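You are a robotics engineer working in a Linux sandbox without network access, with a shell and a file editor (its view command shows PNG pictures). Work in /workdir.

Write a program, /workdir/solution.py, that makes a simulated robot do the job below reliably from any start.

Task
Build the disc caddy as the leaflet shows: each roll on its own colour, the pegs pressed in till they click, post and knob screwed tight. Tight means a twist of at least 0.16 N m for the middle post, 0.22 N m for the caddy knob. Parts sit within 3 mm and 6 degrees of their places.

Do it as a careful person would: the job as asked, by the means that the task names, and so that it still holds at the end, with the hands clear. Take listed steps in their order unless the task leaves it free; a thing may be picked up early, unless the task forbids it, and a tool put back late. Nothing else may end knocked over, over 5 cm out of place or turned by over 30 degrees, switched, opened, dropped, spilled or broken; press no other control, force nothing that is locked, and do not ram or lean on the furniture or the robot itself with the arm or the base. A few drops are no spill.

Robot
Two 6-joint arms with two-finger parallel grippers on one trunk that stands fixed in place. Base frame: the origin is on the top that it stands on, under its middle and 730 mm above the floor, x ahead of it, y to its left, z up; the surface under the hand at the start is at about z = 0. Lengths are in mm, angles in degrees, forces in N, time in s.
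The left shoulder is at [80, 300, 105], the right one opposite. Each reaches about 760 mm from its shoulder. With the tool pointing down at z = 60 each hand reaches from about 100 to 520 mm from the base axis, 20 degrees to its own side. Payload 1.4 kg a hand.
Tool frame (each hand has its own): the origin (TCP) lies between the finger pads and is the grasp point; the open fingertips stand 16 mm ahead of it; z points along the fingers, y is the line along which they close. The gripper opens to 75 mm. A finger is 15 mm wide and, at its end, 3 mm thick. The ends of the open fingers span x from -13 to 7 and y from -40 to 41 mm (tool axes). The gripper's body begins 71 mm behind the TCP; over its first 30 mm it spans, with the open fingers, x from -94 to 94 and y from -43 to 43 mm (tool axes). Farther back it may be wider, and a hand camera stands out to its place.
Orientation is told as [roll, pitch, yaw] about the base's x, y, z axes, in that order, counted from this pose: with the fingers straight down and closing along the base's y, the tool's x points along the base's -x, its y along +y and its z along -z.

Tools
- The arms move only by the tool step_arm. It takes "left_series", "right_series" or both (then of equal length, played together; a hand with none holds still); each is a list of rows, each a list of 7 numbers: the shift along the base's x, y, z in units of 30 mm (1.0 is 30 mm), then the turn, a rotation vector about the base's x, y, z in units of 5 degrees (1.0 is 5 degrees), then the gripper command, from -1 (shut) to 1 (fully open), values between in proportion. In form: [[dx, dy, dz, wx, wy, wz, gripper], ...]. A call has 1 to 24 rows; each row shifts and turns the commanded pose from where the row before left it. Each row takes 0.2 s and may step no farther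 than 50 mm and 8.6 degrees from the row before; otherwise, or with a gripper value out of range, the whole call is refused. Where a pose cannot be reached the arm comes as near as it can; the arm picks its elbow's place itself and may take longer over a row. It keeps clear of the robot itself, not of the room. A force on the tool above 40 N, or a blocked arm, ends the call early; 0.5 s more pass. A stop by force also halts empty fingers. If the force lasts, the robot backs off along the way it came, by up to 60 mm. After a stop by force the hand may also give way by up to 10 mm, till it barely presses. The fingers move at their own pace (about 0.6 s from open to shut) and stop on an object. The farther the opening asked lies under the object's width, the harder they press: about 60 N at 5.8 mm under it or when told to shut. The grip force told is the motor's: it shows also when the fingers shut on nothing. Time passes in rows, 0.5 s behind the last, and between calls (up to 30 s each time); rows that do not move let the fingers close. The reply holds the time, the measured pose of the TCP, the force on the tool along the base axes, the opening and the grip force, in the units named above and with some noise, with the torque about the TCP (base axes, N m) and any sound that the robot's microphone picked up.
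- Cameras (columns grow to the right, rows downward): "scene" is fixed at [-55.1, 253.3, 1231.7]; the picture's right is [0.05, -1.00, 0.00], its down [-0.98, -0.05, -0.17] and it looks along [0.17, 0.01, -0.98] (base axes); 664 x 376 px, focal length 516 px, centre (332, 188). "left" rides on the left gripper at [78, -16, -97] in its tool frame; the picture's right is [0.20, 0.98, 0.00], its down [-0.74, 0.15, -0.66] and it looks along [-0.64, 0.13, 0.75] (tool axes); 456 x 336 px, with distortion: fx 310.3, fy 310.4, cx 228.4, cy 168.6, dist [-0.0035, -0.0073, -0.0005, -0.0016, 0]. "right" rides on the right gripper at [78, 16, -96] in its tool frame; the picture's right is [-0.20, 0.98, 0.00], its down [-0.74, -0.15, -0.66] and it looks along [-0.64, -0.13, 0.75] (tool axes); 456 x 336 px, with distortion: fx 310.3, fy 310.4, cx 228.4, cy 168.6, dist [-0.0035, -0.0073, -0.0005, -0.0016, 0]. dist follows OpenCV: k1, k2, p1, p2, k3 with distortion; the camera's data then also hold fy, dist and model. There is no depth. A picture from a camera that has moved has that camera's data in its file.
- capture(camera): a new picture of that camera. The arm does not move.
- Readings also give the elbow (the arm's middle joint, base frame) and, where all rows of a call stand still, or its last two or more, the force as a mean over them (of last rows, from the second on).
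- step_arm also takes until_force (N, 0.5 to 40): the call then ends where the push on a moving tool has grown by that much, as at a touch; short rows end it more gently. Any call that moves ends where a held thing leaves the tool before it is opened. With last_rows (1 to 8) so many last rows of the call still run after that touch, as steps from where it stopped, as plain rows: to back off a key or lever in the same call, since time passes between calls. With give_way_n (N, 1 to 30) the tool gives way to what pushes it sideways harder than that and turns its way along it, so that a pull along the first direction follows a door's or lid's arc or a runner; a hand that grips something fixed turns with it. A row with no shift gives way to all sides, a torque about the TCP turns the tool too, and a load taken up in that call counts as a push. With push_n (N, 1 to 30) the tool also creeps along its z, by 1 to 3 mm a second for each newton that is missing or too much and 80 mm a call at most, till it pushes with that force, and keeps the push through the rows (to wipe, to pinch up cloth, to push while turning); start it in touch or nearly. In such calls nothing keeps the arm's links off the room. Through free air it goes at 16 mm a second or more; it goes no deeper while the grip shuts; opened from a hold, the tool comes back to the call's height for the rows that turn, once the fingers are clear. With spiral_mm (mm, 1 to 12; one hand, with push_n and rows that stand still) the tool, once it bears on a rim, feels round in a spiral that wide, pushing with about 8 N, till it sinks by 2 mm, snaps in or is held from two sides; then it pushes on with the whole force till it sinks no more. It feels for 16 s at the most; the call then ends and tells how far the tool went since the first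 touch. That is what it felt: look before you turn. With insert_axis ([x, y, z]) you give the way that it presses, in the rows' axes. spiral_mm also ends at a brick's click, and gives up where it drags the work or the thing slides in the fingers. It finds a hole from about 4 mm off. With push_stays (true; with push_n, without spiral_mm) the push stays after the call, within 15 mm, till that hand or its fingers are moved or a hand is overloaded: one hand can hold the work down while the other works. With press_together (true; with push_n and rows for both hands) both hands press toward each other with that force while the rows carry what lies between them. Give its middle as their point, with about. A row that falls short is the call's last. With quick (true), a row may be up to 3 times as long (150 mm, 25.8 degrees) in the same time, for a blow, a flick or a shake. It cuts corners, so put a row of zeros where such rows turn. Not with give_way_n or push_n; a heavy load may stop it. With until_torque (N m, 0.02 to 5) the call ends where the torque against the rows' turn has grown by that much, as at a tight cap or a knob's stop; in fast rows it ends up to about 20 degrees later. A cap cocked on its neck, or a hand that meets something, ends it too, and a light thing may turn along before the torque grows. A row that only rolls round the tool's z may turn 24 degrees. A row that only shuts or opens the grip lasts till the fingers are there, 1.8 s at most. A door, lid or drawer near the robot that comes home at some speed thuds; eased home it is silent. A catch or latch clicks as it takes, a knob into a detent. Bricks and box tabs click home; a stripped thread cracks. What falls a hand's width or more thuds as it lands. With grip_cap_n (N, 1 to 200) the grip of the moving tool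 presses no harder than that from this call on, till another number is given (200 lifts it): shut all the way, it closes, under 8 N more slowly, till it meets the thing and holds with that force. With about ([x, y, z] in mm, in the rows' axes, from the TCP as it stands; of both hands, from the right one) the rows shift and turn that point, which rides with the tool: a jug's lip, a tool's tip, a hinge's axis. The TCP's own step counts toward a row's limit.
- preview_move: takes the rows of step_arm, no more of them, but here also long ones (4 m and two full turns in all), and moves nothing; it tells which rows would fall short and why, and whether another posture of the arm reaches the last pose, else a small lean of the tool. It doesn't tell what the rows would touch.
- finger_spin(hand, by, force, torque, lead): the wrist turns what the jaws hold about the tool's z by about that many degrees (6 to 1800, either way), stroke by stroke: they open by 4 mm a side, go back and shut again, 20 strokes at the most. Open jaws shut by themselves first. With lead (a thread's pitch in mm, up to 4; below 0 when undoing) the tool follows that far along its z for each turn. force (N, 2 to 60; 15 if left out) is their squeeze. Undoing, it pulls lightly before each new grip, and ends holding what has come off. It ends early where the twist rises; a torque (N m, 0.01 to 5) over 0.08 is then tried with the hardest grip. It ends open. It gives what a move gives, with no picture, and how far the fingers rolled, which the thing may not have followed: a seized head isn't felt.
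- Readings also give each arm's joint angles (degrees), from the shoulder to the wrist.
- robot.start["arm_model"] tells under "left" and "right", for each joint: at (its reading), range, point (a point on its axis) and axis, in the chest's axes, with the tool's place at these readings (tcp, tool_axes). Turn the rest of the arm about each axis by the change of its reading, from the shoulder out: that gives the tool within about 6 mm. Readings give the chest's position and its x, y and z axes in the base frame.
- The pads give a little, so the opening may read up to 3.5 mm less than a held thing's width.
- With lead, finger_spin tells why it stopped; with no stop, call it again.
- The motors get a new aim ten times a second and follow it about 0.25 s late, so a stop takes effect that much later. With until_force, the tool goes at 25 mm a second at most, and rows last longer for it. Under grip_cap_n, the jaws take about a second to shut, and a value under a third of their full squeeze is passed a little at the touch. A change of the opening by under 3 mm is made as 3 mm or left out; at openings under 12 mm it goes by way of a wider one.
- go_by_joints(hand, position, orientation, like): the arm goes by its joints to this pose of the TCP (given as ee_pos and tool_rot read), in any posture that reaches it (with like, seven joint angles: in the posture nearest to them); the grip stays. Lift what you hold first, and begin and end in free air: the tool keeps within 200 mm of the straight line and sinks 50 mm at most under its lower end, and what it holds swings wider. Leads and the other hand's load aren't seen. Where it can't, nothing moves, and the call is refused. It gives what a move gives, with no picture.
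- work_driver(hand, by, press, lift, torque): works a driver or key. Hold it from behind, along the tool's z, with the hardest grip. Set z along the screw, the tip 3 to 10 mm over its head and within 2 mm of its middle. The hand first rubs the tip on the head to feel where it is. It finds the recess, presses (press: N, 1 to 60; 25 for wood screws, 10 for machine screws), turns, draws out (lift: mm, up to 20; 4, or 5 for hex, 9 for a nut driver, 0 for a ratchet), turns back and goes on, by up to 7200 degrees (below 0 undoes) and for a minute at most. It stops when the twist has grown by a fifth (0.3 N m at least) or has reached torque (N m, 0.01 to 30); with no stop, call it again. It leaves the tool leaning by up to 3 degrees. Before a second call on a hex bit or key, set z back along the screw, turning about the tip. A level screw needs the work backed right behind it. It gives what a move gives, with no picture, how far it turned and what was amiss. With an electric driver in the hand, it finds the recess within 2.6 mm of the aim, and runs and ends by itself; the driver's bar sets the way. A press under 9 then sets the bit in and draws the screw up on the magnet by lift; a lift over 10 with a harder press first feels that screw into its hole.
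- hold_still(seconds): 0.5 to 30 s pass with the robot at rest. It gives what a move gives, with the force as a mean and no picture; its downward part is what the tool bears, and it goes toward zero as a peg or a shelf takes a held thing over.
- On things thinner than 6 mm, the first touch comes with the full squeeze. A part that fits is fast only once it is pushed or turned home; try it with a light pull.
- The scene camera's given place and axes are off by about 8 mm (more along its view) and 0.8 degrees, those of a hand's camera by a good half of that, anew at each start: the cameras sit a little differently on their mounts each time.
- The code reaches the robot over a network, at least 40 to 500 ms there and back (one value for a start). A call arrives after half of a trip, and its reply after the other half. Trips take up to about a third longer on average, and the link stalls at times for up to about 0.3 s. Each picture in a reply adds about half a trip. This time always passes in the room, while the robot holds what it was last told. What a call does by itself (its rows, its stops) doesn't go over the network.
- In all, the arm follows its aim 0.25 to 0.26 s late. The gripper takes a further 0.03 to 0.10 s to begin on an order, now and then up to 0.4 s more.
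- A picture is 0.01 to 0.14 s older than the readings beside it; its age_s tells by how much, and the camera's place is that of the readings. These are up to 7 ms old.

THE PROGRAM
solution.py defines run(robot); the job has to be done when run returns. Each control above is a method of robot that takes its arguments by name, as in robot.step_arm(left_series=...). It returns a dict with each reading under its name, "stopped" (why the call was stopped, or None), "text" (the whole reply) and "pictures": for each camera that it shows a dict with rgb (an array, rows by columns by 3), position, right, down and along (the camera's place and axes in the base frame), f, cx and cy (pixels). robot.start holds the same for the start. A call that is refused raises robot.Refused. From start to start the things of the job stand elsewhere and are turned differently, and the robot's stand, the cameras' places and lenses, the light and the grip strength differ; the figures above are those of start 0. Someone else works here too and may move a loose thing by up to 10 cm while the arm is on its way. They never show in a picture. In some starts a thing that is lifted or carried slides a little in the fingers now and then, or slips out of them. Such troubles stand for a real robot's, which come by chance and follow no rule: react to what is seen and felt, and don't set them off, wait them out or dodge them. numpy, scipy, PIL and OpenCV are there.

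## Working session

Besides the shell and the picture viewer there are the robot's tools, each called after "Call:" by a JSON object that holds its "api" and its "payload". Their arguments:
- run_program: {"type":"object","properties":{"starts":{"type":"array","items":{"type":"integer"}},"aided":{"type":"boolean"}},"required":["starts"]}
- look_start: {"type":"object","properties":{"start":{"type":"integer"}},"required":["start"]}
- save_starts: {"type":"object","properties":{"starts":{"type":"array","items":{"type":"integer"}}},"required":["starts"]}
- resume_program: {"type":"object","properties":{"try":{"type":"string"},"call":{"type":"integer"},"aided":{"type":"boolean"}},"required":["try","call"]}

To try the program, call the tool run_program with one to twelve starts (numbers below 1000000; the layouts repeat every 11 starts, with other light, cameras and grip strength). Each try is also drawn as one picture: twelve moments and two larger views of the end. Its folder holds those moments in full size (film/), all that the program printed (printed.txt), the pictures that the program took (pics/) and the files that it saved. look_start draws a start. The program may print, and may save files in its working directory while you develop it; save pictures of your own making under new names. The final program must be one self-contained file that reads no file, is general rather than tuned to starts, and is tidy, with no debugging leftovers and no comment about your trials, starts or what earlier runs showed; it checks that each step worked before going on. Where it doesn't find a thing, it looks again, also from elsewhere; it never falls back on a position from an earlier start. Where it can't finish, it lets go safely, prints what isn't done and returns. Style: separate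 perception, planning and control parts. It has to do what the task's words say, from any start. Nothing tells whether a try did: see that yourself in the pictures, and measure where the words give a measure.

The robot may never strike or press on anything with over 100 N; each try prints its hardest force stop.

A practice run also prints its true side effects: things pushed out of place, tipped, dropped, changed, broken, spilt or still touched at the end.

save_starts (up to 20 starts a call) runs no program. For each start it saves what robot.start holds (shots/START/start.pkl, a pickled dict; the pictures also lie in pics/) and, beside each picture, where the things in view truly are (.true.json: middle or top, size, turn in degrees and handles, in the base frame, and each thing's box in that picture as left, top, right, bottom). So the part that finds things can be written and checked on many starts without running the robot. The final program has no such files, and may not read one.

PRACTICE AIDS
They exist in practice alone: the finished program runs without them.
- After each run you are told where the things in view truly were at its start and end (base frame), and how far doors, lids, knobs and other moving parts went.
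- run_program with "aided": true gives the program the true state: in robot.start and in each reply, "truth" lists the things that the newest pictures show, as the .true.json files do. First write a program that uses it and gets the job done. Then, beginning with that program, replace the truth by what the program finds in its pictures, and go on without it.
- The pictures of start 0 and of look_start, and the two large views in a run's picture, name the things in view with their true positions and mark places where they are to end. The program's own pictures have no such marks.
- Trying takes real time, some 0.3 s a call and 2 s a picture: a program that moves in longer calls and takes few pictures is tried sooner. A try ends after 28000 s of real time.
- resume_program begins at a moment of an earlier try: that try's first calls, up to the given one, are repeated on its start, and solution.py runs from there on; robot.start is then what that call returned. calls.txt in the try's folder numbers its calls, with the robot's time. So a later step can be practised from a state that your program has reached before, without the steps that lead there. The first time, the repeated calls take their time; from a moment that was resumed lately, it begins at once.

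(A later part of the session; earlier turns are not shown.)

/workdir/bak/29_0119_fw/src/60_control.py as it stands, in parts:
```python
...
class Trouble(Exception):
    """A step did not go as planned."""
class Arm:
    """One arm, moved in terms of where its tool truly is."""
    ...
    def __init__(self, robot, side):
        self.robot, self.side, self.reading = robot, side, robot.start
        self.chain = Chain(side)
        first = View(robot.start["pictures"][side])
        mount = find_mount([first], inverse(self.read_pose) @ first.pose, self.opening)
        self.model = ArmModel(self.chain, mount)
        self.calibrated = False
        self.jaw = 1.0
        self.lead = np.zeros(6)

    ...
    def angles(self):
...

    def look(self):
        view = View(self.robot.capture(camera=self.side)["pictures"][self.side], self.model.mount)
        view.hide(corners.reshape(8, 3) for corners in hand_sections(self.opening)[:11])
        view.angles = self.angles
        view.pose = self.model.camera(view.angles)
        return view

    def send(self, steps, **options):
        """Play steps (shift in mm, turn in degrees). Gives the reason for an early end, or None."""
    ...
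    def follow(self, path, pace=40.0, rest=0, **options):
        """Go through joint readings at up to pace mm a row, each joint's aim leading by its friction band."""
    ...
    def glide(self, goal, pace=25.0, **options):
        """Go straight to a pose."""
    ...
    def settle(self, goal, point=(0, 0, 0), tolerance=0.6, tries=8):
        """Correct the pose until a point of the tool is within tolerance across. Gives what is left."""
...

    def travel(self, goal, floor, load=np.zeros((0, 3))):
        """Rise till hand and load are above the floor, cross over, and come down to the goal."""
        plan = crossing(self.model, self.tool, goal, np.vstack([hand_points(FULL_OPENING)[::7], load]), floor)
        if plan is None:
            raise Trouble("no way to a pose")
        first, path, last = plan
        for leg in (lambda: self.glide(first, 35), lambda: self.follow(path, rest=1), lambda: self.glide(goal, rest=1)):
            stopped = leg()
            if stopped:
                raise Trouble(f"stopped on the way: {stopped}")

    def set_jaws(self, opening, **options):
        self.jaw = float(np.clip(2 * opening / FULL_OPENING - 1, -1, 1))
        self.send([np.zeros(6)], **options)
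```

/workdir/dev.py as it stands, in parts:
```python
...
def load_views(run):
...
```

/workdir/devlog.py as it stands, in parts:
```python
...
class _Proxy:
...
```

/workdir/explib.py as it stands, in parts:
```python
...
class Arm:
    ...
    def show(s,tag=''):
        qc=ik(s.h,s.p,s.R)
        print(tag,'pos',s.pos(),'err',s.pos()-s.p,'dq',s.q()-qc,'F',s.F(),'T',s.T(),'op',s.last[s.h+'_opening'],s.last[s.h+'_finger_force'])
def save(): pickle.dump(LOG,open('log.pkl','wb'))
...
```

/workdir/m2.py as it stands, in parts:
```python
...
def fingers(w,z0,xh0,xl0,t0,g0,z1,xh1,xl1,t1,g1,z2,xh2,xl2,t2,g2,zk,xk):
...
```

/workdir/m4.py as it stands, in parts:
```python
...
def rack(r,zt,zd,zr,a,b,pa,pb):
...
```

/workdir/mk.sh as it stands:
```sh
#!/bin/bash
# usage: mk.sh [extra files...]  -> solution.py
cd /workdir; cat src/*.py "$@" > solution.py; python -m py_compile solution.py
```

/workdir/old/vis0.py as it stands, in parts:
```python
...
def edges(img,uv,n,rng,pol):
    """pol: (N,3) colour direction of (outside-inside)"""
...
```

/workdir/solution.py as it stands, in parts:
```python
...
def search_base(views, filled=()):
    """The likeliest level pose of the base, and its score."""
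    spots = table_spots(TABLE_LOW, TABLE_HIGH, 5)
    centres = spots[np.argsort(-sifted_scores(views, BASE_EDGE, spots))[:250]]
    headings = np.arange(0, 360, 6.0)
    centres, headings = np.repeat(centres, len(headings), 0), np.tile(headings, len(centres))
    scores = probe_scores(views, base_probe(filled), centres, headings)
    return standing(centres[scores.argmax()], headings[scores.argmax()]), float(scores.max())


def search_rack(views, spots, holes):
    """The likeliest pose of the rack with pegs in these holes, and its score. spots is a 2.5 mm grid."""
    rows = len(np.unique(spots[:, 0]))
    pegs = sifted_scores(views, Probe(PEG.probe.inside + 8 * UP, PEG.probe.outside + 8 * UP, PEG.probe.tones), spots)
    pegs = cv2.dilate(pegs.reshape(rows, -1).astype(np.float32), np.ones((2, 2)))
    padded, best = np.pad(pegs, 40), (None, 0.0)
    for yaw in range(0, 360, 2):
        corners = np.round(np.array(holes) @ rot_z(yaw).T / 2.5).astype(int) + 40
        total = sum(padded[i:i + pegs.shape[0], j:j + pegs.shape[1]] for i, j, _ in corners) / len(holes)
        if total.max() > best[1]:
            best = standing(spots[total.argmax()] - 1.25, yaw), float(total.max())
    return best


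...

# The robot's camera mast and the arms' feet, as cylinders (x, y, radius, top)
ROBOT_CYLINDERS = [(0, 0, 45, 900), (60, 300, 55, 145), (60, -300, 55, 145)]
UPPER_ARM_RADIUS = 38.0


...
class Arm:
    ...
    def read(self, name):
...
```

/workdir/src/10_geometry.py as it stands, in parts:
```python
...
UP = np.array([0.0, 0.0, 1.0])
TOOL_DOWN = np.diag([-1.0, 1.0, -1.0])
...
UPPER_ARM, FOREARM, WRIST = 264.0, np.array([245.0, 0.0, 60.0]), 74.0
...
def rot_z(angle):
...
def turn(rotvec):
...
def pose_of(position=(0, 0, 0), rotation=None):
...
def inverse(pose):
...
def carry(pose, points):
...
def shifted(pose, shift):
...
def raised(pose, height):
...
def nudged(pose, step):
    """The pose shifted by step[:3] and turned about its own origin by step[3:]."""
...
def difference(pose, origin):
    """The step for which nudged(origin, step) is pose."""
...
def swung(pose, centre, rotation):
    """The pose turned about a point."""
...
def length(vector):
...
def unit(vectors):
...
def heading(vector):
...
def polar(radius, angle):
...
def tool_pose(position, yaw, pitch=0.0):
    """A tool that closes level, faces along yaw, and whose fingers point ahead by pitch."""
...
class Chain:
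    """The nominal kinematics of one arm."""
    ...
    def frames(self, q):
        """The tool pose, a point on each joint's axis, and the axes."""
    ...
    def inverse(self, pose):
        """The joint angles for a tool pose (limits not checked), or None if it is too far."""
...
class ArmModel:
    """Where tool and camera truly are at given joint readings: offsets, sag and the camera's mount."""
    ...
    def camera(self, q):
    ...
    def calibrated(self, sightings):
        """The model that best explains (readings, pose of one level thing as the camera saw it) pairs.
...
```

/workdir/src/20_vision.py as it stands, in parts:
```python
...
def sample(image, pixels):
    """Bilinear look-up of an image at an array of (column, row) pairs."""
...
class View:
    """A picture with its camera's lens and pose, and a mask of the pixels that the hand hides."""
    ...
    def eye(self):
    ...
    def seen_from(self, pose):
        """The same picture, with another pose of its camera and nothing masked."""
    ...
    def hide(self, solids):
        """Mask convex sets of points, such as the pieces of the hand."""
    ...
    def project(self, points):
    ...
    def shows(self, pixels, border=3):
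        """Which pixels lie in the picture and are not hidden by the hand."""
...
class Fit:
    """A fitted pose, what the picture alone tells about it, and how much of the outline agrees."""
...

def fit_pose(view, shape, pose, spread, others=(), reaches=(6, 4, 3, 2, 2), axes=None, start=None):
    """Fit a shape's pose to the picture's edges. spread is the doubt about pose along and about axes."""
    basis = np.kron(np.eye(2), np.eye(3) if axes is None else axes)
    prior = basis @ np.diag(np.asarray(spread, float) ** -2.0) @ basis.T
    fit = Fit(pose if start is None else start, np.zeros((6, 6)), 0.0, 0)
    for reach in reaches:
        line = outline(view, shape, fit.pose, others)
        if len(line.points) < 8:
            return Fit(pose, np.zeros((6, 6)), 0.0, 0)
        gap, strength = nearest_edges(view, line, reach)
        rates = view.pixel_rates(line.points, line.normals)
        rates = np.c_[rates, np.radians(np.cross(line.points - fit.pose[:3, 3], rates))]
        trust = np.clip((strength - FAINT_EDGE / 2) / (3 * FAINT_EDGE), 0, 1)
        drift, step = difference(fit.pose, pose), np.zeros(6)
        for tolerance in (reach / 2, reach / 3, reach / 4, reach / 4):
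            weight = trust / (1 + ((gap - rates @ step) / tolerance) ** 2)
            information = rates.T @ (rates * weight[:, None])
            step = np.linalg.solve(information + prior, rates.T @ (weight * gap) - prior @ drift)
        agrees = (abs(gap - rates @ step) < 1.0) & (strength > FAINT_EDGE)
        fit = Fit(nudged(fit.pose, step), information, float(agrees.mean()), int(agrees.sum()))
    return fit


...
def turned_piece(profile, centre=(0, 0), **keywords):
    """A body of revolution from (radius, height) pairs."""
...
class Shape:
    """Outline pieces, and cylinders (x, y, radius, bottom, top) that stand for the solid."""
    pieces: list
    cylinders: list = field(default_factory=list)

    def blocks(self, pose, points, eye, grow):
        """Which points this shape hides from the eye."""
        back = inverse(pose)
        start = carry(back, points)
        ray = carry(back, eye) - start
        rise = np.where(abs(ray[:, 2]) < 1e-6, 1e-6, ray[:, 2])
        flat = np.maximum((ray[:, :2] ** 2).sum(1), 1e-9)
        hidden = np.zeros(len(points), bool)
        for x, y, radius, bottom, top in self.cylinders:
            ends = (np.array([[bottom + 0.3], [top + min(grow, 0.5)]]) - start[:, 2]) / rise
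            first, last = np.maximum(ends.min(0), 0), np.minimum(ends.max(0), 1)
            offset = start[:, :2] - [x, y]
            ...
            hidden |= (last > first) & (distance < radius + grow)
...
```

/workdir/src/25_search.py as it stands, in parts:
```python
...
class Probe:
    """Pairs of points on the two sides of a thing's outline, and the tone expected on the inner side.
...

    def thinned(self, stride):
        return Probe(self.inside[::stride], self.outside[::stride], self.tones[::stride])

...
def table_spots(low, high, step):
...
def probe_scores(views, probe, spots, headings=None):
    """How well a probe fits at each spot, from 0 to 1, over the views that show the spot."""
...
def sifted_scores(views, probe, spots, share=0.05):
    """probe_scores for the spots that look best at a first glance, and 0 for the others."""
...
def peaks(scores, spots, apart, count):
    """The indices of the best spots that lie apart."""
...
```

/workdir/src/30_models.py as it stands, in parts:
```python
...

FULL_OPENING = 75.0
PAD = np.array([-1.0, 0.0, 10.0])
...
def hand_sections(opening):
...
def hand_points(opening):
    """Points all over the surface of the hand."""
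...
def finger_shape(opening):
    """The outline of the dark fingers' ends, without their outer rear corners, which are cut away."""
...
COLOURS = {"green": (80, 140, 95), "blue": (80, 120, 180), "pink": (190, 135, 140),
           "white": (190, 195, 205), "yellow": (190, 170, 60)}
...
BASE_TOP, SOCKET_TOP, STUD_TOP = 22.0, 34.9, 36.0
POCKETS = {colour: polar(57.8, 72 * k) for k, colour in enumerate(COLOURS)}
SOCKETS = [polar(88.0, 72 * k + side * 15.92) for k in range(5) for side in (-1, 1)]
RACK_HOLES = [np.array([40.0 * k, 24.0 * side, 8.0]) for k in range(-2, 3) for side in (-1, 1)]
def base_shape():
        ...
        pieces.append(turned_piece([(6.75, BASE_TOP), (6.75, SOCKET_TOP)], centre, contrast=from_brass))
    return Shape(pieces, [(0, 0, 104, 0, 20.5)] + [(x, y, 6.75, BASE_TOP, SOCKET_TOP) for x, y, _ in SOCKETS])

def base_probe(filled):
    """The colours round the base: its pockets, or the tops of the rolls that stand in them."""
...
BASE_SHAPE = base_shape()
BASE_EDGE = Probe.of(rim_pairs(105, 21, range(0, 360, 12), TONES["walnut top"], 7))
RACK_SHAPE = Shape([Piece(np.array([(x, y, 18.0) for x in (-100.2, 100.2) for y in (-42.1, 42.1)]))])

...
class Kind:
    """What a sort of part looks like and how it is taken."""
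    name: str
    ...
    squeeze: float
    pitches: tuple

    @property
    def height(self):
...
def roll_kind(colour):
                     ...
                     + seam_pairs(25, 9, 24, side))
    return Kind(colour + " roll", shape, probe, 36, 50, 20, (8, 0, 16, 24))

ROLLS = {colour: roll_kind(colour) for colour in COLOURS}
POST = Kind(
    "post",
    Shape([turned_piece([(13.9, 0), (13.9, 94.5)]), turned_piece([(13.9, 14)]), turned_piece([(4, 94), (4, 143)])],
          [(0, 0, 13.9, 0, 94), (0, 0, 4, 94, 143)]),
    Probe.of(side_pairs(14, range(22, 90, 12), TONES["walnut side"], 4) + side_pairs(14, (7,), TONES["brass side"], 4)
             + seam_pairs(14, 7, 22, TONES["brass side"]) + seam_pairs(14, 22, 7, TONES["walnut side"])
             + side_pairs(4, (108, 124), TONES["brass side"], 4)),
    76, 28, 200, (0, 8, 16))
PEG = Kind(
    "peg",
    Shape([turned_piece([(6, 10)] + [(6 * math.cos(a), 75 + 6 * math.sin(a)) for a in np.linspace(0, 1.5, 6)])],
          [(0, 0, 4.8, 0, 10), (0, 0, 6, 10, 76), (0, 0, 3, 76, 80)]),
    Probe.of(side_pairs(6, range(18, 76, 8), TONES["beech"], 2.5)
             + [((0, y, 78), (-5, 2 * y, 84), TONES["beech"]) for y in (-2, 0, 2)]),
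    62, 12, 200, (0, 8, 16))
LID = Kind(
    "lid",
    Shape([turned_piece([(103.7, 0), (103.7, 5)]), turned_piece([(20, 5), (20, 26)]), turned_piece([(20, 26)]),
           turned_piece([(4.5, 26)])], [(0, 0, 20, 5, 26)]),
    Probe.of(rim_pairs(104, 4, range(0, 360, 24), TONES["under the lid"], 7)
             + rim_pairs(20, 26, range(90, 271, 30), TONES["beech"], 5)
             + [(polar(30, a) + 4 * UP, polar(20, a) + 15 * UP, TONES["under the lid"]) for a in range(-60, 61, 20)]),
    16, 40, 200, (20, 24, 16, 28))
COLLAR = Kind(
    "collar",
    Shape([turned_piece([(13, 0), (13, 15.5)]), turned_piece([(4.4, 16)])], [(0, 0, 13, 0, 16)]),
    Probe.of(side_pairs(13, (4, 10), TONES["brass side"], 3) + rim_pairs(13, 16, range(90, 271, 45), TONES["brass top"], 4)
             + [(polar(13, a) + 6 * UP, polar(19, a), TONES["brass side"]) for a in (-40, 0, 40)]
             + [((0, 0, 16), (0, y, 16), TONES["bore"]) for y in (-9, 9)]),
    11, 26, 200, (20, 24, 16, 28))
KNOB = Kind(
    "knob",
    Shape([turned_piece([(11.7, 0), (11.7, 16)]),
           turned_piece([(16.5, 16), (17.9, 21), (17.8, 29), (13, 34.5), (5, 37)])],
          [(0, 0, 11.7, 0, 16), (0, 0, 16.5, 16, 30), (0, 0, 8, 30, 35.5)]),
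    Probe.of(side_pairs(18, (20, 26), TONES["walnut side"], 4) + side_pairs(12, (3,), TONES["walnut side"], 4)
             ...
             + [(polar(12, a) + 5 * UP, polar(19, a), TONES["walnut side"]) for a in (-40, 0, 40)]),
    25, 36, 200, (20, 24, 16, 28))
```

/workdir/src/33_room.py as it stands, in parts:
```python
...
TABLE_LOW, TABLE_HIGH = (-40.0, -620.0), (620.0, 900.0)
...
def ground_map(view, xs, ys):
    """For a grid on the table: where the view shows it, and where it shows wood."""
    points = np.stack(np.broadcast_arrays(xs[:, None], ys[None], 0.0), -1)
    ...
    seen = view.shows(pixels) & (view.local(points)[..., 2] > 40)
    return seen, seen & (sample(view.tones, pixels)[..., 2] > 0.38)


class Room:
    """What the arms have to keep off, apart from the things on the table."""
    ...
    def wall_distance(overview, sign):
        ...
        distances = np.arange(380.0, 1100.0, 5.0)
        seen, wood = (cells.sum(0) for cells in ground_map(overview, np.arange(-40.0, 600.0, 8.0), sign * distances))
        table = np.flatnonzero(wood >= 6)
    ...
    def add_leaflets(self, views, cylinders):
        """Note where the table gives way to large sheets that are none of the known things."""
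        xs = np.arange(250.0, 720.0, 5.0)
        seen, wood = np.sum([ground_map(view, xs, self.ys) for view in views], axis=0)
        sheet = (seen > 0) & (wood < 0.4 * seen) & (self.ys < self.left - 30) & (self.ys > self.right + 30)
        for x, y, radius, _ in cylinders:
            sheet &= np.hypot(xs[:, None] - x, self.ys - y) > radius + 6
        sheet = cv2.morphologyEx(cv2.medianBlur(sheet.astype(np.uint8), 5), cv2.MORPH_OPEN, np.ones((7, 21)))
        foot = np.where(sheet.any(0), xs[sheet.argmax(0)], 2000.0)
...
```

View /workdir/tmp/a.png

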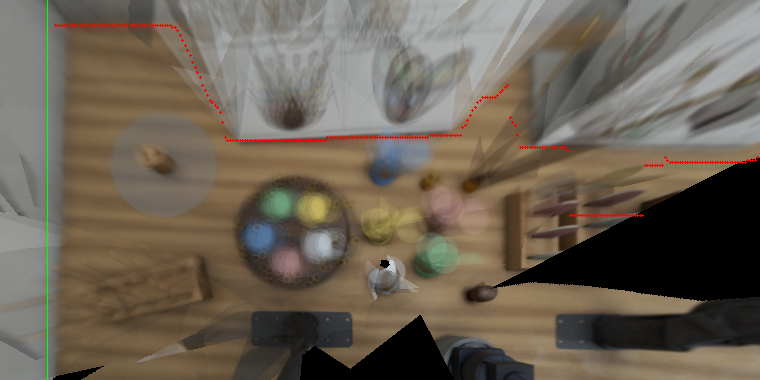

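```bash
cd /workdir && python - <<'E'
s=open('src/33_room.py').read()
s=s.replace('''"""For a grid on the table: where the view shows it, and where it shows wood."""''','''"""For a grid on the table: where the view shows it, where it shows wood, and where paper."""''')
s=s.replace("    return seen, seen & (sample(view.tones, pixels)[..., 2] > 0.38)\n","    light, _, yellow = np.moveaxis(sample(view.tones, pixels), -1, 0)\n    return np.array([seen, seen & (yellow > 0.26), seen & (yellow < 0.26) & (light > 4.3)])\n")
s=s.replace("seen, wood = (cells.sum(0) for cells in ground_map(overview, np.arange(-40.0, 600.0, 8.0), sign * distances))","seen, wood, _ = ground_map(overview, np.arange(-40.0, 600.0, 8.0), sign * distances).sum(1)")
s=s.replace("seen, wood = np.sum([ground_map(view, xs, self.ys) for view in views], axis=0)","seen, wood, paper = sum(ground_map(view, xs, self.ys).astype(int) for view in views)")
s=s.replace("sheet = (seen > 0) & (wood < 0.4 * seen) &","sheet = (paper > 0) & (wood < 0.4 * seen) &")
s=s.replace("cv2.medianBlur(sheet.astype(np.uint8), 5), cv2.MORPH_OPEN, np.ones((7, 21)))","cv2.medianBlur(sheet.astype(np.uint8), 7), cv2.MORPH_OPEN, np.ones((5, 21)))")
open('src/33_room.py','w').write(s)

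s=open('src/20_vision.py').read()
a=s.index("def fit_pose("); b=s.index("    fit = Fit(pose if start")
s=s[:a]+'''def fit_pose(view, shape, pose, spread, others=(), reaches=(6, 4, 3, 2, 2), frame=None, start=None):
    """Fit a shape's pose to the picture's edges.

    spread is the doubt about pose, along and about the axes of frame (or the vertical through its origin)."""
    frame = pose_of(pose[:3, 3]) if frame is None else frame
    basis = np.kron(np.eye(2), frame[:3, :3].T)
    basis[:3, 3:] = frame[:3, :3].T @ np.radians(np.cross(np.eye(3), frame[:3, 3] - pose[:3, 3])).T
    prior = basis.T @ np.diag(np.asarray(spread, float) ** -2.0) @ basis
'''+s[b:]
open('src/20_vision.py','w').write(s)
E
python t12.py; python - <<'E'
exec(open('/workdir/dev.py').read())
start,LOG,V=load_views('007_start6'); V=list(V.values())
m2=ArmModel(Chain('left'),V[0].e['mount'],pickle.load(open('tmp/e.pkl','rb')))
for v in V: v.pose=m2.camera(v.angles)
r=Room(View(start['pictures']['scene'])); r.add_leaflets(V,[(251,308,106,0),(388,570,104,0)])
print(); print(np.c_[r.ys,r.leaflet_foot][::8].T.astype(int))
E
```

```text
(0, 880, -2000) (1, 765, -2000) (2, 810, -2000) (3, 775, -2000) (4, 755, -2000) (5, 755, -2000) (6, 810, -2000) (7, 770, -2000) (8, 650, -2000) (9, 535, -2000) (10, 735, -2000) (11, 890, -2000) (12, 785, -2000) (13, 860, -2000) (14, 710, -2000) (15, 735, -2000) (16, 775, -2000) (17, 745, -2000) (18, 745, -2000) (19, 625, -2000) 
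[[-620 -580 -540 -500 -460 -420 -380 -340 -300 -260 -220 -180 -140 -100  -60  -20   20   60  100  140  180  220  260  300  340  380  420  460  500  540  580  620  660
   700  740  780  820  860]
 [ 430  430  430  430  430  430  430  430  430  440  440  440  535  540  520  465  455  450  450  450  450  445  445  445  445  445  445  495  575  660  675  675  680
   680  685  685 2000 2000]]
```

```bash
cd /workdir && python - <<'E'
s=open('src/20_vision.py').read()
s=s.replace('''    """Outline pieces, and cylinders (x, y, radius, bottom, top) that stand for the solid."""
    pieces: list
    cylinders: list = field(default_factory=list)
''','''    """Outline pieces, and cylinders (x, y, radius, bottom, top) for the solid: opaque ones and open or clear ones."""
    pieces: list
    cylinders: list = field(default_factory=list)
    see_through: list = field(default_factory=list)

    @property
    def bulk(self):
        return np.array(self.cylinders + self.see_through, float)
''')
open('src/20_vision.py','w').write(s)

s=open('src/30_models.py').read()
s=s.replace("""    return Shape(pieces, [(0, 0, 104, 0, 20.5)] + [(x, y, 6.75, BASE_TOP, SOCKET_TOP) for x, y, _ in SOCKETS])""",
"""    sockets = [(x, y, 6.75, BASE_TOP, SOCKET_TOP) for x, y, _ in SOCKETS]
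    return Shape(pieces, [(0, 0, 104, 0, 20.5), *sockets], [(0, 0, 106, 0, 27)])""")
s=s.replace("""for y in (-42.1, 42.1)]))])""","""for y in (-42.1, 42.1)]))],
                   [(x, 0, 42, 0, 17) for x in (-58, -20, 20, 58)])""")
s=s.replace("""turned_piece([(4.5, 26)])], [(0, 0, 20, 5, 26)]),""","""turned_piece([(4.5, 26)])], [(0, 0, 20, 5, 26)], [(0, 0, 104, 0, 5)]),""")
s=s.replace('''    """What a sort of part looks like and how it is taken."""''','''    """What a sort of part looks like, how it is taken, and how far above its seat it meets the caddy."""''')
s=s.replace("    pitches: tuple\n","    pitches: tuple\n    entry: float\n")
s=s.replace("20, (8, 0, 16, 24))","20, (8, 0, 16, 24), 13)")
s=s.replace("76, 28, 200, (0, 8, 16))","76, 28, 200, (0, 8, 16), 14)")
s=s.replace("62, 12, 200, (0, 8, 16))","62, 12, 200, (0, 8, 16), 10)")
s=s.replace("16, 40, 200, (20, 24, 16, 28))","16, 40, 200, (20, 24, 16, 28), 49)")
s=s.replace("11, 26, 200, (20, 24, 16, 28))","11, 26, 200, (20, 24, 16, 28), 23)")
s=s.replace("25, 36, 200, (20, 24, 16, 28))","25, 36, 200, (20, 24, 16, 28), 7)")
open('src/30_models.py','w').write(s)
E
cat > src/35_world.py <<'E'
# ======================================================================================
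# Perception: what stands where
# ======================================================================================

FOUND = 0.4


@dataclass(eq=False)
class Thing:
    shape: Shape
    pose: np.ndarray = None

    @property
    def position(self):
        return self.pose[:3, 3]

    @property
    def cylinders(self):
        """Upright cylinders (x, y, radius, top) round the thing."""
        x, y, radius, _, top = self.shape.bulk.T
        tops = carry(self.pose, np.c_[x, y, top])
        return np.c_[tops[:, :2], radius, tops[:, 2]]


@dataclass(eq=False)
class Part(Thing):
    """A part of the kit, with its place on the base. A peg also has its place in the rack."""
    kind: Kind = None
    seat: np.ndarray = None
    hole: np.ndarray = None
    mounted: bool = False

    @staticmethod
    def of(kind, seat, hole=None):
        return Part(kind.shape, None, kind, np.array(seat, float), hole)


def standing(spot, yaw=0.0):
    return pose_of((spot[0], spot[1], 0), rot_z(yaw))


def levelled(pose):
    return standing(pose[:3, 3], heading(pose[:3, 0]))


def spots_round(point, reach):
    return table_spots(point[:2] - reach, point[:2] + reach + 1, 2.5)


def find_mount(view, mount, opening):
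    """Where the camera sits on the hand, from the fingers' outline in its picture."""
    shape, view = finger_shape(opening), view.seen_from(mount)
    starts = [pose_of(mount[:3, :2] @ shift) for shift in itertools.product((0, -7, 7), repeat=2)]
    fit = max((fit_pose(view, shape, np.eye(4), [6, 6, 6, 0.02, 0.02, 0.02], reaches=(16, 12, 8, 5, 3, 2, 2),
                        start=start) for start in starts), key=lambda fit: fit.support)
    return shifted(mount, -fit.pose[:3, 3])


def search_base(views, filled=()):
    """The likeliest level pose of the base, and its score."""
    spots = table_spots(TABLE_LOW, TABLE_HIGH, 5)
    centres = spots[np.argsort(-sifted_scores(views, BASE_EDGE, spots))[:250]]
    headings = np.arange(0, 360, 6.0)
    centres, headings = np.repeat(centres, len(headings), 0), np.tile(headings, len(centres))
    scores = probe_scores(views, base_probe(filled), centres, headings)
    return standing(centres[scores.argmax()], headings[scores.argmax()]), float(scores.max())


def search_rack(views, holes, free):
    """The likeliest pose of the rack with pegs in these holes, and its score."""
    spots = table_spots(TABLE_LOW, TABLE_HIGH, 2.5)
    pegs = sifted_scores(views, PEG.probe.lifted(RACK_HOLES[0][2]), spots) * free(spots)
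    pegs = cv2.dilate(pegs.reshape(len(np.unique(spots[:, 0])), -1).astype(np.float32), np.ones((2, 2)))
    padded, best = np.pad(pegs, 40), (None, 0.0)
    for yaw in range(0, 360, 2):
        corners = np.round(np.array(holes) @ rot_z(yaw).T / 2.5).astype(int) + 40
        total = sum(padded[i:i + pegs.shape[0], j:j + pegs.shape[1]] for i, j, _ in corners) / len(holes)
        if total.max() > best[1]:
            best = standing(spots[total.argmax()] - 1.25, yaw), float(total.max())
    return best


def sight_base(view):
    """The base's pose in the axes of a camera whose own pose is only roughly known, or None."""
    pose, score = search_base([view])
    fit = fit_pose(view, BASE_SHAPE, pose, [30, 30, 30, 6, 6, 6], reaches=(20, 14, 10, 6, 4, 3, 2, 2))
    return inverse(view.pose) @ fit.pose if score > FOUND and fit.support > 0.6 else None


class World:
    """The kit as last seen. A part that is in the hand, or has not been found, has no pose."""

    def __init__(self, overview):
        self.room = Room(overview)
        self.base, self.rack = Thing(BASE_SHAPE), Thing(RACK_SHAPE)
        self.post = Part.of(POST, BASE_TOP * UP)
        self.rolls = {colour: Part.of(ROLLS[colour], POCKETS[colour] + BASE_TOP * UP) for colour in COLOURS}
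        self.pegs = [Part.of(PEG, socket + (SOCKET_TOP - 10) * UP, hole) for socket, hole in zip(SOCKETS, RACK_HOLES)]
        self.lid, self.collar, self.knob = Part.of(LID, 116 * UP), Part.of(COLLAR, 142 * UP), Part.of(KNOB, 158 * UP)

    @property
    def parts(self):
        return [*self.rolls.values(), self.post, self.lid, self.collar, self.knob, *self.pegs]

    def things(self, *but):
        return [thing for thing in (self.base, self.rack, *self.parts) if thing.pose is not None and thing not in but]

    def cylinders(self, *but):
        return np.vstack([np.zeros((0, 4))] + [thing.cylinders for thing in self.things(*but)])

    def free(self, spots, *but):
        """Which spots of the table are not taken by a known thing or by the robot."""
        free = np.ones(len(spots), bool)
        for x, y, radius, _ in [*self.cylinders(*but), *ROBOT_CYLINDERS]:
            free &= np.hypot(spots[:, 0] - x, spots[:, 1] - y) > radius + 4
        return free

    def set_base(self, pose):
        self.base.pose = levelled(pose)
        for part in self.parts:
            if part.mounted:
                part.pose = self.base.pose @ pose_of(part.seat)

    def set_rack(self, pose):
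        self.rack.pose = levelled(pose)
        for peg in self.pegs:
            if peg.hole is not None:
                peg.pose = self.rack.pose @ pose_of(peg.hole)

    def search(self, views, part, spots=None):
        """Search the table for a loose part. Gives whether it was found."""
        spots = table_spots(TABLE_LOW, TABLE_HIGH, 2.5) if spots is None else spots
        spots = spots[self.free(spots, part)]
        scores = sifted_scores(views, part.kind.probe, spots)
        note("search", part.kind.name, [(*spots[k].round().tolist(), round(float(scores[k]), 2)) for k in peaks(scores, spots, 30, 2)])  # DEV
        if len(spots) == 0 or scores.max() < FOUND:
            return False
        part.pose = standing(spots[scores.argmax()])
        return True

    def search_pegs(self, views):
        """Search the table for the rack with the pegs that are still in it."""
        pegs = [peg for peg in self.pegs if peg.hole is not None]
        pose, score = search_rack(views, [peg.hole for peg in pegs], lambda spots: self.free(spots, self.rack, *pegs))
        note("rack", pose[:3, 3], heading(pose[:3, 0]), score)  # DEV
        if score > 0.6 * FOUND:
            self.set_rack(pose)
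        return score > 0.6 * FOUND

    def take_in(self, views):
        """Search a survey for all that has not been found yet."""
        for part in self.parts:
            if part.pose is None and part.hole is None:
                self.search(views, part)
        if self.rack.pose is None:
            self.search_pegs(views)
        self.room.add_leaflets(views, self.cylinders())

    def locate(self, view, part, reach=10.0):
        """Measure a loose part that is expected within reach of where it was. Gives whether it is there."""
        spots, height = spots_round(part.position, reach), part.position[2]
        scores = probe_scores([view], part.kind.probe.lifted(height), spots)
        guess = raised(standing(spots[scores.argmax()]), height)
        fits = [fit_pose(view, part.shape, part.pose, [reach, reach, 0.8, 0.4, 0.4, 0.01], self.things(part),
                         (8, 5, 3, 2, 2), start=start) for start in (part.pose, guess)]
        fit = max(fits, key=lambda fit: fit.count)
        note("locate", part.kind.name, fit.pose[:3, 3] - part.position, round(fit.support, 2), fit.count, round(scores.max(), 2))  # DEV
        if fit.support < 0.45 or fit.count < 20:
            return None
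        part.pose = raised(standing(fit.pose[:3, 3]), height)
        return fit.pose

    def locate_base(self, view, load=None):
        """Measure the base. Gives its pose as this picture has it, or None."""
        others = self.things(self.base) + ([] if load is None else [load])
        fit = fit_pose(view, BASE_SHAPE, self.base.pose, [4, 4, 1.5, 0.4, 0.4, 3], others, (8, 5, 3, 2, 2))
        note("base", difference(fit.pose, self.base.pose), round(fit.support, 2), fit.count)  # DEV
        if fit.support < 0.5 or fit.count < 60:
            return None
        self.set_base(fit.pose)
        return fit.pose

    def locate_held(self, view, tool, part, held):
        """Measure a part's pose in the tool's axes, or None. It can slide and tip between the pads."""
        fit = fit_pose(view, part.shape, tool @ held, [1.5, 0.3, 2.5, 0.4, 1.5, 0.1], self.things(part),
                       (8, 5, 3, 2, 2), frame=tool @ pose_of(PAD))
        note("held", part.kind.name, difference(inverse(tool) @ fit.pose, held), round(fit.support, 2), fit.count)  # DEV
        return inverse(tool) @ fit.pose if fit.support > 0.4 else None


E
python - <<'E'
s=open('/workdir/src/25_search.py').read()
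s=s.replace('''    def thinned(self''','''    def lifted(self, height):
        return Probe(self.inside + height * UP, self.outside + height * UP, self.tones)

    def thinned(self''')
open('/workdir/src/25_search.py','w').write(s)
s=open('/workdir/src/30_models.py').read()
s=s.replace('''FULL_OPENING = 75.0''','''# The robot's camera mast and the arms' feet, as cylinders (x, y, radius, top)
ROBOT_CYLINDERS = [(0, 0, 45, 900), (60, 300, 55, 145), (60, -300, 55, 145)]
UPPER_ARM_RADIUS = 38.0
FULL_OPENING = 75.0''')
open('/workdir/src/30_models.py','w').write(s)
E
cat > src/50_planning.py <<'E'
# ======================================================================================
# Planning
# ======================================================================================

NO_LOAD = np.zeros((0, 3))
SIDE_ROOM = 16.0


def at_height(pose, height):
    return raised(pose, height - pose[2, 3])


def load_points(shape, held):
    """Points on the rims of a held shape, in the tool's axes."""
    return carry(held, [(x, y, z) + polar(radius, angle) for x, y, radius, *heights in shape.bulk
                        for z in heights for angle in range(0, 360, 30)])


def grasp_pose(kind, foot, yaw, pitch):
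    """The tool with its pads on the axis of an upright part."""
    pose = tool_pose(foot + kind.grip_height * UP, yaw, pitch)
    return shifted(pose, -pose[:3, :3] @ PAD)


def joint_path(*stations):
    path = []
    for start, goal in zip(stations, stations[1:]):
        path += list(np.linspace(start, goal, int(abs(goal - start).max() / 3) + 2)[1:])
    return path


def straight_path(model, start, goal):
    """Joint readings along the straight line between two tool poses."""
    step = difference(goal, start)
    count = int(max(length(step[:3]) / 15, length(step[3:]) / 5)) + 1
    return [model.angles(nudged(start, step * (k + 1) / count)) for k in range(count)]


class Planner:
    """Plans for one arm among what is known, leaving out the things in but."""

    def __init__(self, model, world, other_model, other_angles, but=()):
        self.model, self.world, self.but = model, world, but
        things = world.cylinders(*but)
        self.floor = max(POST.height, *things[:, 3], 0) + 15
        other_tool, joints, _ = other_model.chain.frames(other_angles)
        other_arm = np.linspace(joints[0], carry(other_tool, (-110, 0, -160)), 5)
        self.cylinders = np.vstack([things, ROBOT_CYLINDERS, [(x, y, 60, 900) for x, y, _ in other_arm]])

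    def clearance(self, pose, points):
        """How far points in the tool's axes stay from the things, the room and the robot itself."""
        points, q = carry(pose, points), self.model.angles(pose)
        if q is None:
            return -99.0
        shoulder, elbow = self.model.chain.frames(q)[1][1:3]
        along = np.clip((points - shoulder) @ (elbow - shoulder) / UPPER_ARM ** 2, 0, 1)[:, None]
        own = np.linalg.norm(points - shoulder - along * (elbow - shoulder), axis=1).min() - UPPER_ARM_RADIUS
        near = np.linalg.norm(self.cylinders[:, :2] - pose[:2, 3], axis=1) < self.cylinders[:, 2] + 230
        x, y, radius, top = self.cylinders[near & (self.cylinders[:, 3] > points[:, 2].min() - 40)].T[..., None]
        side, over = np.hypot(points[:, 0] - x, points[:, 1] - y) - radius, points[:, 2] - top
        gaps = np.where((side > 0) & (over > 0), np.hypot(side, over), np.maximum(side, over))
        return float(min(own, gaps.min(initial=40), self.world.room.clearance(points)))

    def reachable(self, pose, margin=4.0):
        """The pose, tipped outward about the tool's point if the wrist needs that; None if out of reach."""
        axis = polar(1, self.model.bearing(pose[:3, 3]) - 90)
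        for tilt in np.arange(0, 56, 1.5):
            tipped = pose_of(pose[:3, 3], turn(axis * tilt) @ pose[:3, :3])
            if self.model.margin(tipped) >= margin:
                return tipped
        return None

    def above(self, pose, points):
        """The lowest reachable pose over this one at which the points are above all things."""
        for _ in range(12):
            tipped = self.reachable(pose)
            lack = 0 if tipped is None else self.floor - carry(tipped, points)[:, 2].min()
            if lack < 1:
                break
            pose = raised(pose, lack + 1)
        return tipped

    def upright_path(self, pose, start, goal):
        """Joint readings on the vertical through a pose from one height of the tool to another."""
        heights = np.linspace(start, goal, int(abs(goal - start) / 12) + 2)[1:]
        poses = [self.reachable(at_height(pose, height), 2.0) for height in heights]
        return [None if pose is None else self.model.angles(pose) for pose in poses]

    def route(self, start, goal, load=NO_LOAD):
        """Three legs of joint readings: up from start, across above all things, and down to goal. Or None."""
        model, points = self.model, np.vstack([hand_points(FULL_OPENING)[::7], load])
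        first, last = (self.above(pose, points) for pose in (start, goal))
        if first is None or last is None:
            return None
        foot, bearings = model.chain.foot, [model.bearing(pose[:3, 3]) for pose in (start, goal)]
        reaches = [length((pose[:3, 3] - foot)[:2]) for pose in (start, goal)]
        inner = max(min(reaches), 240.0)
        pulled = [self.above(shifted(pose, polar(min(inner - reach, 0), bearing)), points)
                  for pose, reach, bearing in zip((start, goal), reaches, bearings)]
        homes = [[self.above(tool_pose(foot * [1, 1, 0] + polar(220, bearing), bearing, 15), points)]
                 for bearing in (np.mean(bearings), -15 * model.chain.sign)]
        best = (0.0, None)
        for vias in ([pulled, []] if abs(bearings[0] - bearings[1]) > 20 else [[], pulled]) + homes:
            if all(via is not None for via in vias):
                path = joint_path(*(model.angles(pose) for pose in (first, *vias, last)))
                best = max(best, (min(self.clearance(model.tool(q), points) for q in path[::2]), path),
                           key=lambda option: option[0])
            if best[0] > 10:
                break
        if best[1] is None:
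            return None
        return (self.upright_path(start, start[2, 3], first[2, 3]) if first[2, 3] > start[2, 3] + 1 else [], best[1],
                self.upright_path(goal, last[2, 3], goal[2, 3]) if last[2, 3] > goal[2, 3] + 1 else [])

    def overhead(self, spot, yaw, pitch, margin=25.0):
        """A pose with the fingers above all things at a spot, or None if it is too close to anything."""
        pose = self.reachable(tool_pose((spot[0], spot[1], self.floor + margin), yaw, pitch))
        clear = pose is not None and self.clearance(pose, hand_points(FULL_OPENING)[::5]) > margin - 10
        return pose if clear else None

    def parking_pose(self):
        """High up, and swung outward as far as the room allows."""
        foot, sign = self.model.chain.foot, self.model.chain.sign
        poses = [self.reachable(tool_pose(foot + polar(190, sign * bearing) + 160 * UP, sign * bearing, 20))
                 for bearing in range(45, -30, -5)]
        return next((pose for pose in poses if self.clearance(pose, hand_points(FULL_OPENING)[::5]) > 25), poses[-1])

    def survey_poses(self, lens, count, spots=None):
        """Poses from which the hand's camera sees the spots, or the table round this arm, from two sides."""
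        foot, room = self.model.chain.foot, self.world.room
        if spots is None:
            spots = table_spots((50, room.right), (520, room.left - 40), 30)
            spots = spots[(np.linalg.norm(spots - foot[:2], axis=1) < 600) & self.world.free(spots, *self.world.things())]
        options, view = [], copy.copy(lens)
        for bearing, reach, yaw, pitch in itertools.product(range(-90, 91, 15), (190, 260), range(-100, 101, 50), (0, 14)):
            pose = self.overhead(foot + polar(reach, bearing), bearing + yaw, pitch) if reach < 200 or pitch else None
            if pose is not None:
                view.pose = pose @ self.model.mount
                ends = [np.c_[spots, np.full(len(spots), z)] for z in (0, 70)]
                seen = np.all([view.shows(view.project(points), 20) for points in ends], axis=0)
                distance = np.linalg.norm(ends[0] - view.eye, axis=1)
                options.append((pose, seen * np.clip(1.6 - distance / 560, 0, 1)))
        chosen, need = [], np.ones(len(spots))
        while options and len(chosen) < count:
            pose, gain = options.pop(int(np.argmax([gain @ need for _, gain in options])))
            chosen.append(pose)
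            need *= 1 - 0.8 * gain
        return sorted(chosen, key=lambda pose: self.model.bearing(pose[:3, 3]))

    def calibration_poses(self, centre, count):
        """Poses as unlike as can be, from which the camera sees the whole base between the open fingers."""
        model, bearing, options = self.model, self.model.bearing(centre), []
        for yaw, distance, pitch in itertools.product(range(-90, 91, 15), range(50, 351, 25), (0, 15, 30)):
            spot = centre - polar(distance, bearing + yaw)
            pose = self.overhead(spot, bearing + yaw, pitch) if spot[0] < centre[0] + 20 else None
            if pose is not None:
                x, y, depth = carry(inverse(pose @ model.mount), centre + BASE_TOP * UP)
                if abs(x / depth) < 0.25 and -0.3 < y / depth < -0.05:
                    options.append((model.angles(pose), pose, depth))
        options = [option for option in options if option[2] < min(depth for *_, depth in options) + 110]
        chosen = [min(options, key=lambda option: abs(option[0][5]) + option[2])] if options else []
        while 0 < len(chosen) < count:
            chosen.append(max(options, key=lambda option: min(
                length((option[0] - other[0]) * [1, 1, 1, 1, 1, 0.4]) for other in chosen)))
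        return [pose for _, pose, _ in sorted(chosen, key=lambda option: option[0][5])]

    def grasp_merit(self, kind, foot, yaw, pitch, rise):
        """How good it is to hold a part so at a place and to move it straight up by rise; below 0 if it cannot be."""
        pose = grasp_pose(kind, foot, yaw, pitch)
        margin = min(self.model.margin(raised(pose, height)) for height in (0, rise)) - 2.5
        if margin < 0:
            return -1.0
        clearance = self.clearance(pose, hand_points(kind.grip_width + SIDE_ROOM)[::2]) - 1.5
        if clearance < 0:
            return -1.0
        eye, middle = carry(pose, self.model.mount[:3, 3]), foot + np.outer([0.05, 0.3, 0.6], kind.height * UP)
        hidden = np.any([thing.shape.blocks(thing.pose, middle, eye, 3) for thing in self.world.things(*self.but)], axis=0)
        twist = abs(yaw - self.model.bearing(foot))
        return 20 + min(clearance, 12) + min(margin, 6) - 4 * np.mean(hidden) - twist / 30

    def best_yaw(self, kind, foot, pitch, rise):
        """The merit and the yaw of the best way to hold a part at a place."""
        yaws = self.model.bearing(foot) + np.arange(-105, 106, 7.5)
        return max((self.grasp_merit(kind, foot, yaw, pitch, rise), yaw) for yaw in yaws)

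    def best_pitch(self, kind, start, goal):
        """The pitch of the fingers with which a part is best taken from start to goal, or None."""
        merits = [min(self.best_yaw(kind, start, pitch, 15)[0], self.best_yaw(kind, goal, pitch, kind.entry + 5)[0])
                  for pitch in kind.pitches]
        note("pitch merits", kind.name, np.array(merits))  # DEV
        ranks = [merit - 2 * k if merit > 0 else -99 for k, merit in enumerate(merits)]
        return kind.pitches[int(np.argmax(ranks))] if max(merits) > 0 else None


E
python - <<'E'
s=open('/workdir/src/60_control.py').read()
s=s.replace("""        mount = find_mount([first], inverse(self.read_pose) @ first.pose, self.opening)
        self.model = ArmModel(self.chain, mount)
""","""        self.model = ArmModel(self.chain, find_mount(first, inverse(self.read_pose) @ first.pose, self.opening))
        self.lens = self.masked(first, 0.0)
""")
s=s.replace('''    def look(self):
        view = View(self.robot.capture(camera=self.side)["pictures"][self.side], self.model.mount)
        view.hide(corners.reshape(8, 3) for corners in hand_sections(self.opening)[:11])
''','''    def masked(self, view, opening):
        view = view.seen_from(self.model.mount)
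        view.hide(corners.reshape(8, 3) for corners in hand_sections(opening)[:11])
        return view

    def look(self):
        self.reading = self.robot.capture(camera=self.side)
        view = self.masked(View(self.reading["pictures"][self.side]), self.opening)
''')
a=s.index("    def travel("); b=s.index("    def set_jaws")
s=s[:a]+'''    def travel(self, legs):
        if legs is None:
            raise Trouble("no clear way to a pose")
        for leg in filter(None, legs):
            stopped = self.follow(leg, rest=1)
            if stopped:
                raise Trouble(f"stopped on the way: {stopped}")

'''+s[b:]
open('/workdir/src/60_control.py','w').write(s)
E
cat > src/70_job.py <<'E'
# ======================================================================================
# The job
# ======================================================================================

class Job:
    def __init__(self, robot):
        self.arms = [Arm(robot, side) for side in ("left", "right")]
        self.world = World(View(robot.start["pictures"]["scene"]))

    def planner(self, arm, *but):
        other = self.arms[self.arms.index(arm) - 1]
        return Planner(arm.model, self.world, other.model, other.angles, but)

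    def go(self, arm, goal, load=NO_LOAD):
        arm.travel(self.planner(arm).route(arm.tool, goal, load))

    def park(self, arm):
        self.go(arm, self.planner(arm).parking_pose())

    def views_from(self, arm, poses):
        views = []
        for pose in poses:
            self.go(arm, pose)
            views.append(arm.look())
        return views

    def survey(self, arm):
        """Look over the table, calibrate the arm on the base, and find the parts."""
        arm.set_jaws(0)
        views = self.views_from(arm, self.planner(arm).survey_poses(arm.lens, 10))
        base, score = max((search_base([view]) for view in views), key=lambda found: found[1])
        note("base", base[:3, 3], score)  # DEV
        arm.set_jaws(FULL_OPENING)
        close_views = self.views_from(arm, self.planner(arm).calibration_poses(base[:3, 3], 8))
        sightings = [(view.angles, sight_base(view)) for view in close_views]
        sightings = [sighting for sighting in sightings if sighting[1] is not None]
        arm.model, base, misfits = arm.model.calibrated(sightings)
        note("calibrated", arm.model.errors, base[:3, 3], misfits)  # DEV
        self.world.set_base(base)
        for view in views + close_views:
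            view.pose = arm.model.camera(view.angles)
        self.world.take_in(views + close_views[::3])

    def pick(self, arm, part, pitch):
        """Grip a part where it stands. Gives its pose in the tool's axes."""
        kind, world = part.kind, self.world
        planner = self.planner(arm, part)
        _, yaw = planner.best_yaw(kind, part.position, pitch, 15)
        lift = kind.height - kind.grip_height + 25
        arm.set_jaws(kind.grip_width + SIDE_ROOM, grip_cap_n=kind.squeeze)
        self.go(arm, planner.reachable(raised(grasp_pose(kind, part.position, yaw, pitch), lift)))
        seen = world.locate(arm.look(), part)
        grasp = grasp_pose(kind, seen[:3, 3], yaw, pitch)
        arm.follow(planner.upright_path(grasp, arm.tool[2, 3], grasp[2, 3]), 20, rest=1)
        for _ in range(3):
            seen = world.locate(arm.look(), part, 5)
            grasp = grasp_pose(kind, seen[:3, 3], yaw, pitch)
            miss = carry(grasp, PAD) - carry(arm.tool, PAD)
            note("grasp miss", miss, difference(grasp, arm.tool)[3:])  # DEV
            if length(miss) < 3:
                arm.settle(grasp, PAD, 0.9, 3)
                break
            arm.settle(grasp, PAD, 0.9, 3)
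        held = inverse(arm.tool) @ seen
        arm.set_jaws(0)
        note("opening", arm.opening, arm.read("finger_force"), "held", held[:3, 3], (inverse(arm.tool) @ seen)[:3, 3])  # DEV
        axis = unit(held[:3, 2] * [1, 0, 1])
        held = pose_of(held[:3, 3] * [1, 0, 1], np.c_[np.cross([0, 1, 0], axis), [0, 1, 0], axis])
        part.pose = part.hole = None
        arm.glide(raised(arm.tool, 15), 12)
        return held

    def aim(self, arm, part, held, base, yaw, gap):
        """The tool pose that holds a part gap above its seat."""
        foot = base @ pose_of(part.seat + gap * UP)
        tool = foot @ inverse(held)
        return swung(tool, foot[:3, 3], turn(foot[:3, 2] * (yaw + 90 - heading(tool[:3, 1]))))

    def align(self, arm, part, held, yaw, gap):
        view = arm.look()
        held = self.world.locate_held(view, arm.tool, part, held)
        base = self.world.locate_base(view, Thing(part.shape, arm.tool @ held))
        goal = self.aim(arm, part, held, base, yaw, gap)
        note("align miss", carry(goal, held[:3, 3]) - carry(arm.tool, held[:3, 3]), difference(goal, arm.tool)[3:])  # DEV
        return held, base, goal

    def bring(self, arm, part, held, pitch, yaw=None):
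        kind = part.kind
        planner = self.planner(arm)
        seat = carry(self.world.base.pose, part.seat)
        if yaw is None:
            _, yaw = planner.best_yaw(kind, seat, pitch, kind.entry + 5)
        self.go(arm, planner.reachable(self.aim(arm, part, held, self.world.base.pose, yaw, kind.entry + 45)),
                load_points(part.shape, held))
        held, base, goal = self.align(arm, part, held, yaw, kind.entry + 5)
        arm.follow(planner.upright_path(goal, arm.tool[2, 3], goal[2, 3]), 20, rest=1)
        held, base, goal = self.align(arm, part, held, yaw, kind.entry + 3)
        left = arm.settle(goal, held[:3, 3])
        note("settled", left, inverse(base @ pose_of(part.seat)) @ arm.tool @ held[:, 3])  # DEV
        return held, base, yaw


E
cat >> devlog.py <<'E'
def checkpoint(job, name, **extra):
    robots = [a.robot for a in job.arms]; readings = [a.reading for a in job.arms]
    for a in job.arms: a.robot = None; a.reading = {k: v for k, v in a.reading.items() if k != 'pictures'}
    _pk.dump((job, extra), open(f'ck_{name}.pkl', 'wb'))
    for a, r, d in zip(job.arms, robots, readings): a.robot = r; a.reading = d
    note('CHECKPOINT', name, 'call', _Proxy.calls)
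def restore(robot, run, name):
    class U(_pk.Unpickler):
        def find_class(s, m, n): return globals()[n] if n in ('Job','Arm','World','Room','Thing','Part','Kind','Shape','Piece','Probe','View','Chain','ArmModel','Hold','Handler') else super().find_class(m, n)
    job, extra = U(open(f'/workdir/runs/{run}/ck_{name}.pkl', 'rb')).load()
    kinds = {k.name: k for k in [POST, PEG, LID, COLLAR, KNOB, *ROLLS.values()]}
    for p in job.world.parts: p.kind = kinds[p.kind.name]; p.shape = p.kind.shape
    job.world.base.shape = BASE_SHAPE; job.world.rack.shape = RACK_SHAPE
    for a in job.arms: a.robot = robot; a.reading = robot.start
    return job, extra
E
cat > x2.py <<'E'
def run(robot):
    job=Job(robot); L,R=job.arms; w=job.world
    job.park(R); job.survey(L); checkpoint(job,'survey')
    part=w.post; seat=carry(w.base.pose,part.seat)
    pitch=job.planner(L,part).best_pitch(POST,part.position,seat)
    held=job.pick(L,part,pitch)
    held,base,yaw=job.bring(L,part,held,pitch,L.model.bearing(seat)+70)
    checkpoint(job,'post',held=held,base=base,yaw=yaw)
    def st(tag): note(tag,(inverse(base@pose_of(part.seat))@L.tool@held)[:3,3],L.read('ft_force'),L.read('wrist_torque'),L.opening)
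    for i in range(12):
        L.send([[0,0,-1.5,0,0,0],np.zeros(6)]); st('down')
    L.look()
    for i in range(7):
        L.send([[0,0,0,0,0,-10]]*2); st('turn')
    L.look()
E
./mk.sh x2.py devlog.py && cat > t14.py <<'E'
exec(open('/workdir/dev.py').read())
import time
def note(*a): print(*a)
class Rb:
    def __init__(s,st): s.start=st
for s in (6,9):
    job=Job(Rb(pickle.load(open(f'shots/{s}/start.pkl','rb')))); L,R=job.arms
    t=time.time(); p=job.planner(R).parking_pose(); legs=job.planner(R).route(R.tool,p); print(p[:3,3],[len(l) for l in legs],time.time()-t)
    R.reading=dict(R.reading); R.reading['right_ee_pos']=p[:3,3]; R.reading['right_tool_rot']=Rotation.from_matrix(p[:3,:3]@TOOL_DOWN).as_euler('xyz',degrees=True)
    t=time.time(); P=job.planner(L).survey_poses(L.lens,10); print(time.time()-t); cur=L.tool
    for p in P:
        t=time.time(); legs=job.planner(L).route(cur,p); cur=p; print(p[:3,3],L.model.angles(p),legs and [len(l) for l in legs],round(time.time()-t,2))
E
python t14.py
```

```text
[ 194.35 -434.35  265.  ] [5, 25, 0] 0.04146981239318848
0.29666686058044434
[ 60. 110. 183.] [ 89.43 -18.08 105.23  83.64 100.59  48.57] [5, 39, 0] 0.02
[ 60. 110. 183.] [ 89.02 -29.13 113.05  83.33 103.57  99.32] [0, 17, 0] 0.01
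[109.18 116.47 183.  ] [ 74.43 -18.08 105.23  83.64 100.59  48.57] [0, 17, 0] 0.01
[127.29  48.86 183.  ] [75.   -4.5  94.82 75.68 90.    0.  ] [0, 17, 0] 0.01
[243.53 250.82 183.  ] [ 14.02 -29.13 113.05  83.33 103.57  99.32] [0, 37, 0] 0.01
[311.14 232.71 183.  ] [ 14.39  -8.89  98.77  83.45 103.71  99.68] [0, 7, 0] 0.0
[250. 300. 183.] [  0.98 -29.13 113.05  83.33  76.43 -99.32] [0, 67, 1] 0.02
[155.   464.54 183.  ] [-60.   -19.23 106.28  78.96  90.    -0.  ] [1, 36, 0] 0.01
[109.18 483.53 183.  ] [-74.02 -29.13 113.05  83.33  76.43 -99.32] [0, 34, 1] 0.01
[ 60. 560. 183.] [-89.39  -8.89  98.77  83.45  76.29 -99.68] [1, 7, 0] 0.01
[ 194.35 -434.35  265.  ] [5, 25, 0] 0.040509700775146484
0.4143557548522949
[ 60. 110. 183.] [ 89.02 -29.13 113.05  83.33 103.57  99.32] [6, 42, 0] 0.02
[ 60. 110. 183.] [ 80.03 -17.5  105.62  83.02  88.45  40.15] [0, 20, 0] 0.01
[127.29  48.86 183.  ] [ 74.58  -3.32  93.44  80.7  100.61  48.72] [0, 5, 0] 0.0
[243.85 116.15 183.  ] [ 45.42  -3.32  93.44  80.7   79.39 -48.72] [0, 35, 0] 0.01
[224.54 205.   183.  ] [ 14.09 -25.92 112.26  83.56  87.14  84.34] [0, 45, 0] 0.01
[224.54 205.   183.  ] [ 29.43 -18.08 105.23  83.64 100.59  48.57] [0, 12, 0] 0.01
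[224.54 205.   183.  ] [ 30.98 -29.13 113.05  83.33  76.43 -99.32] [0, 50, 1] 0.01
[285.17 170.   183.  ] [30.   -4.5  94.82 75.68 90.   -0.  ] [1, 34, 0] 0.01
[311.14 232.71 183.  ] [ 14.39  -8.89  98.77  83.45 103.71  99.68] [0, 34, 0] 0.01
[250. 300. 183.] [ -0.98 -29.13 113.05  83.33 103.57  99.32] [0, 7, 0] 0.0
```

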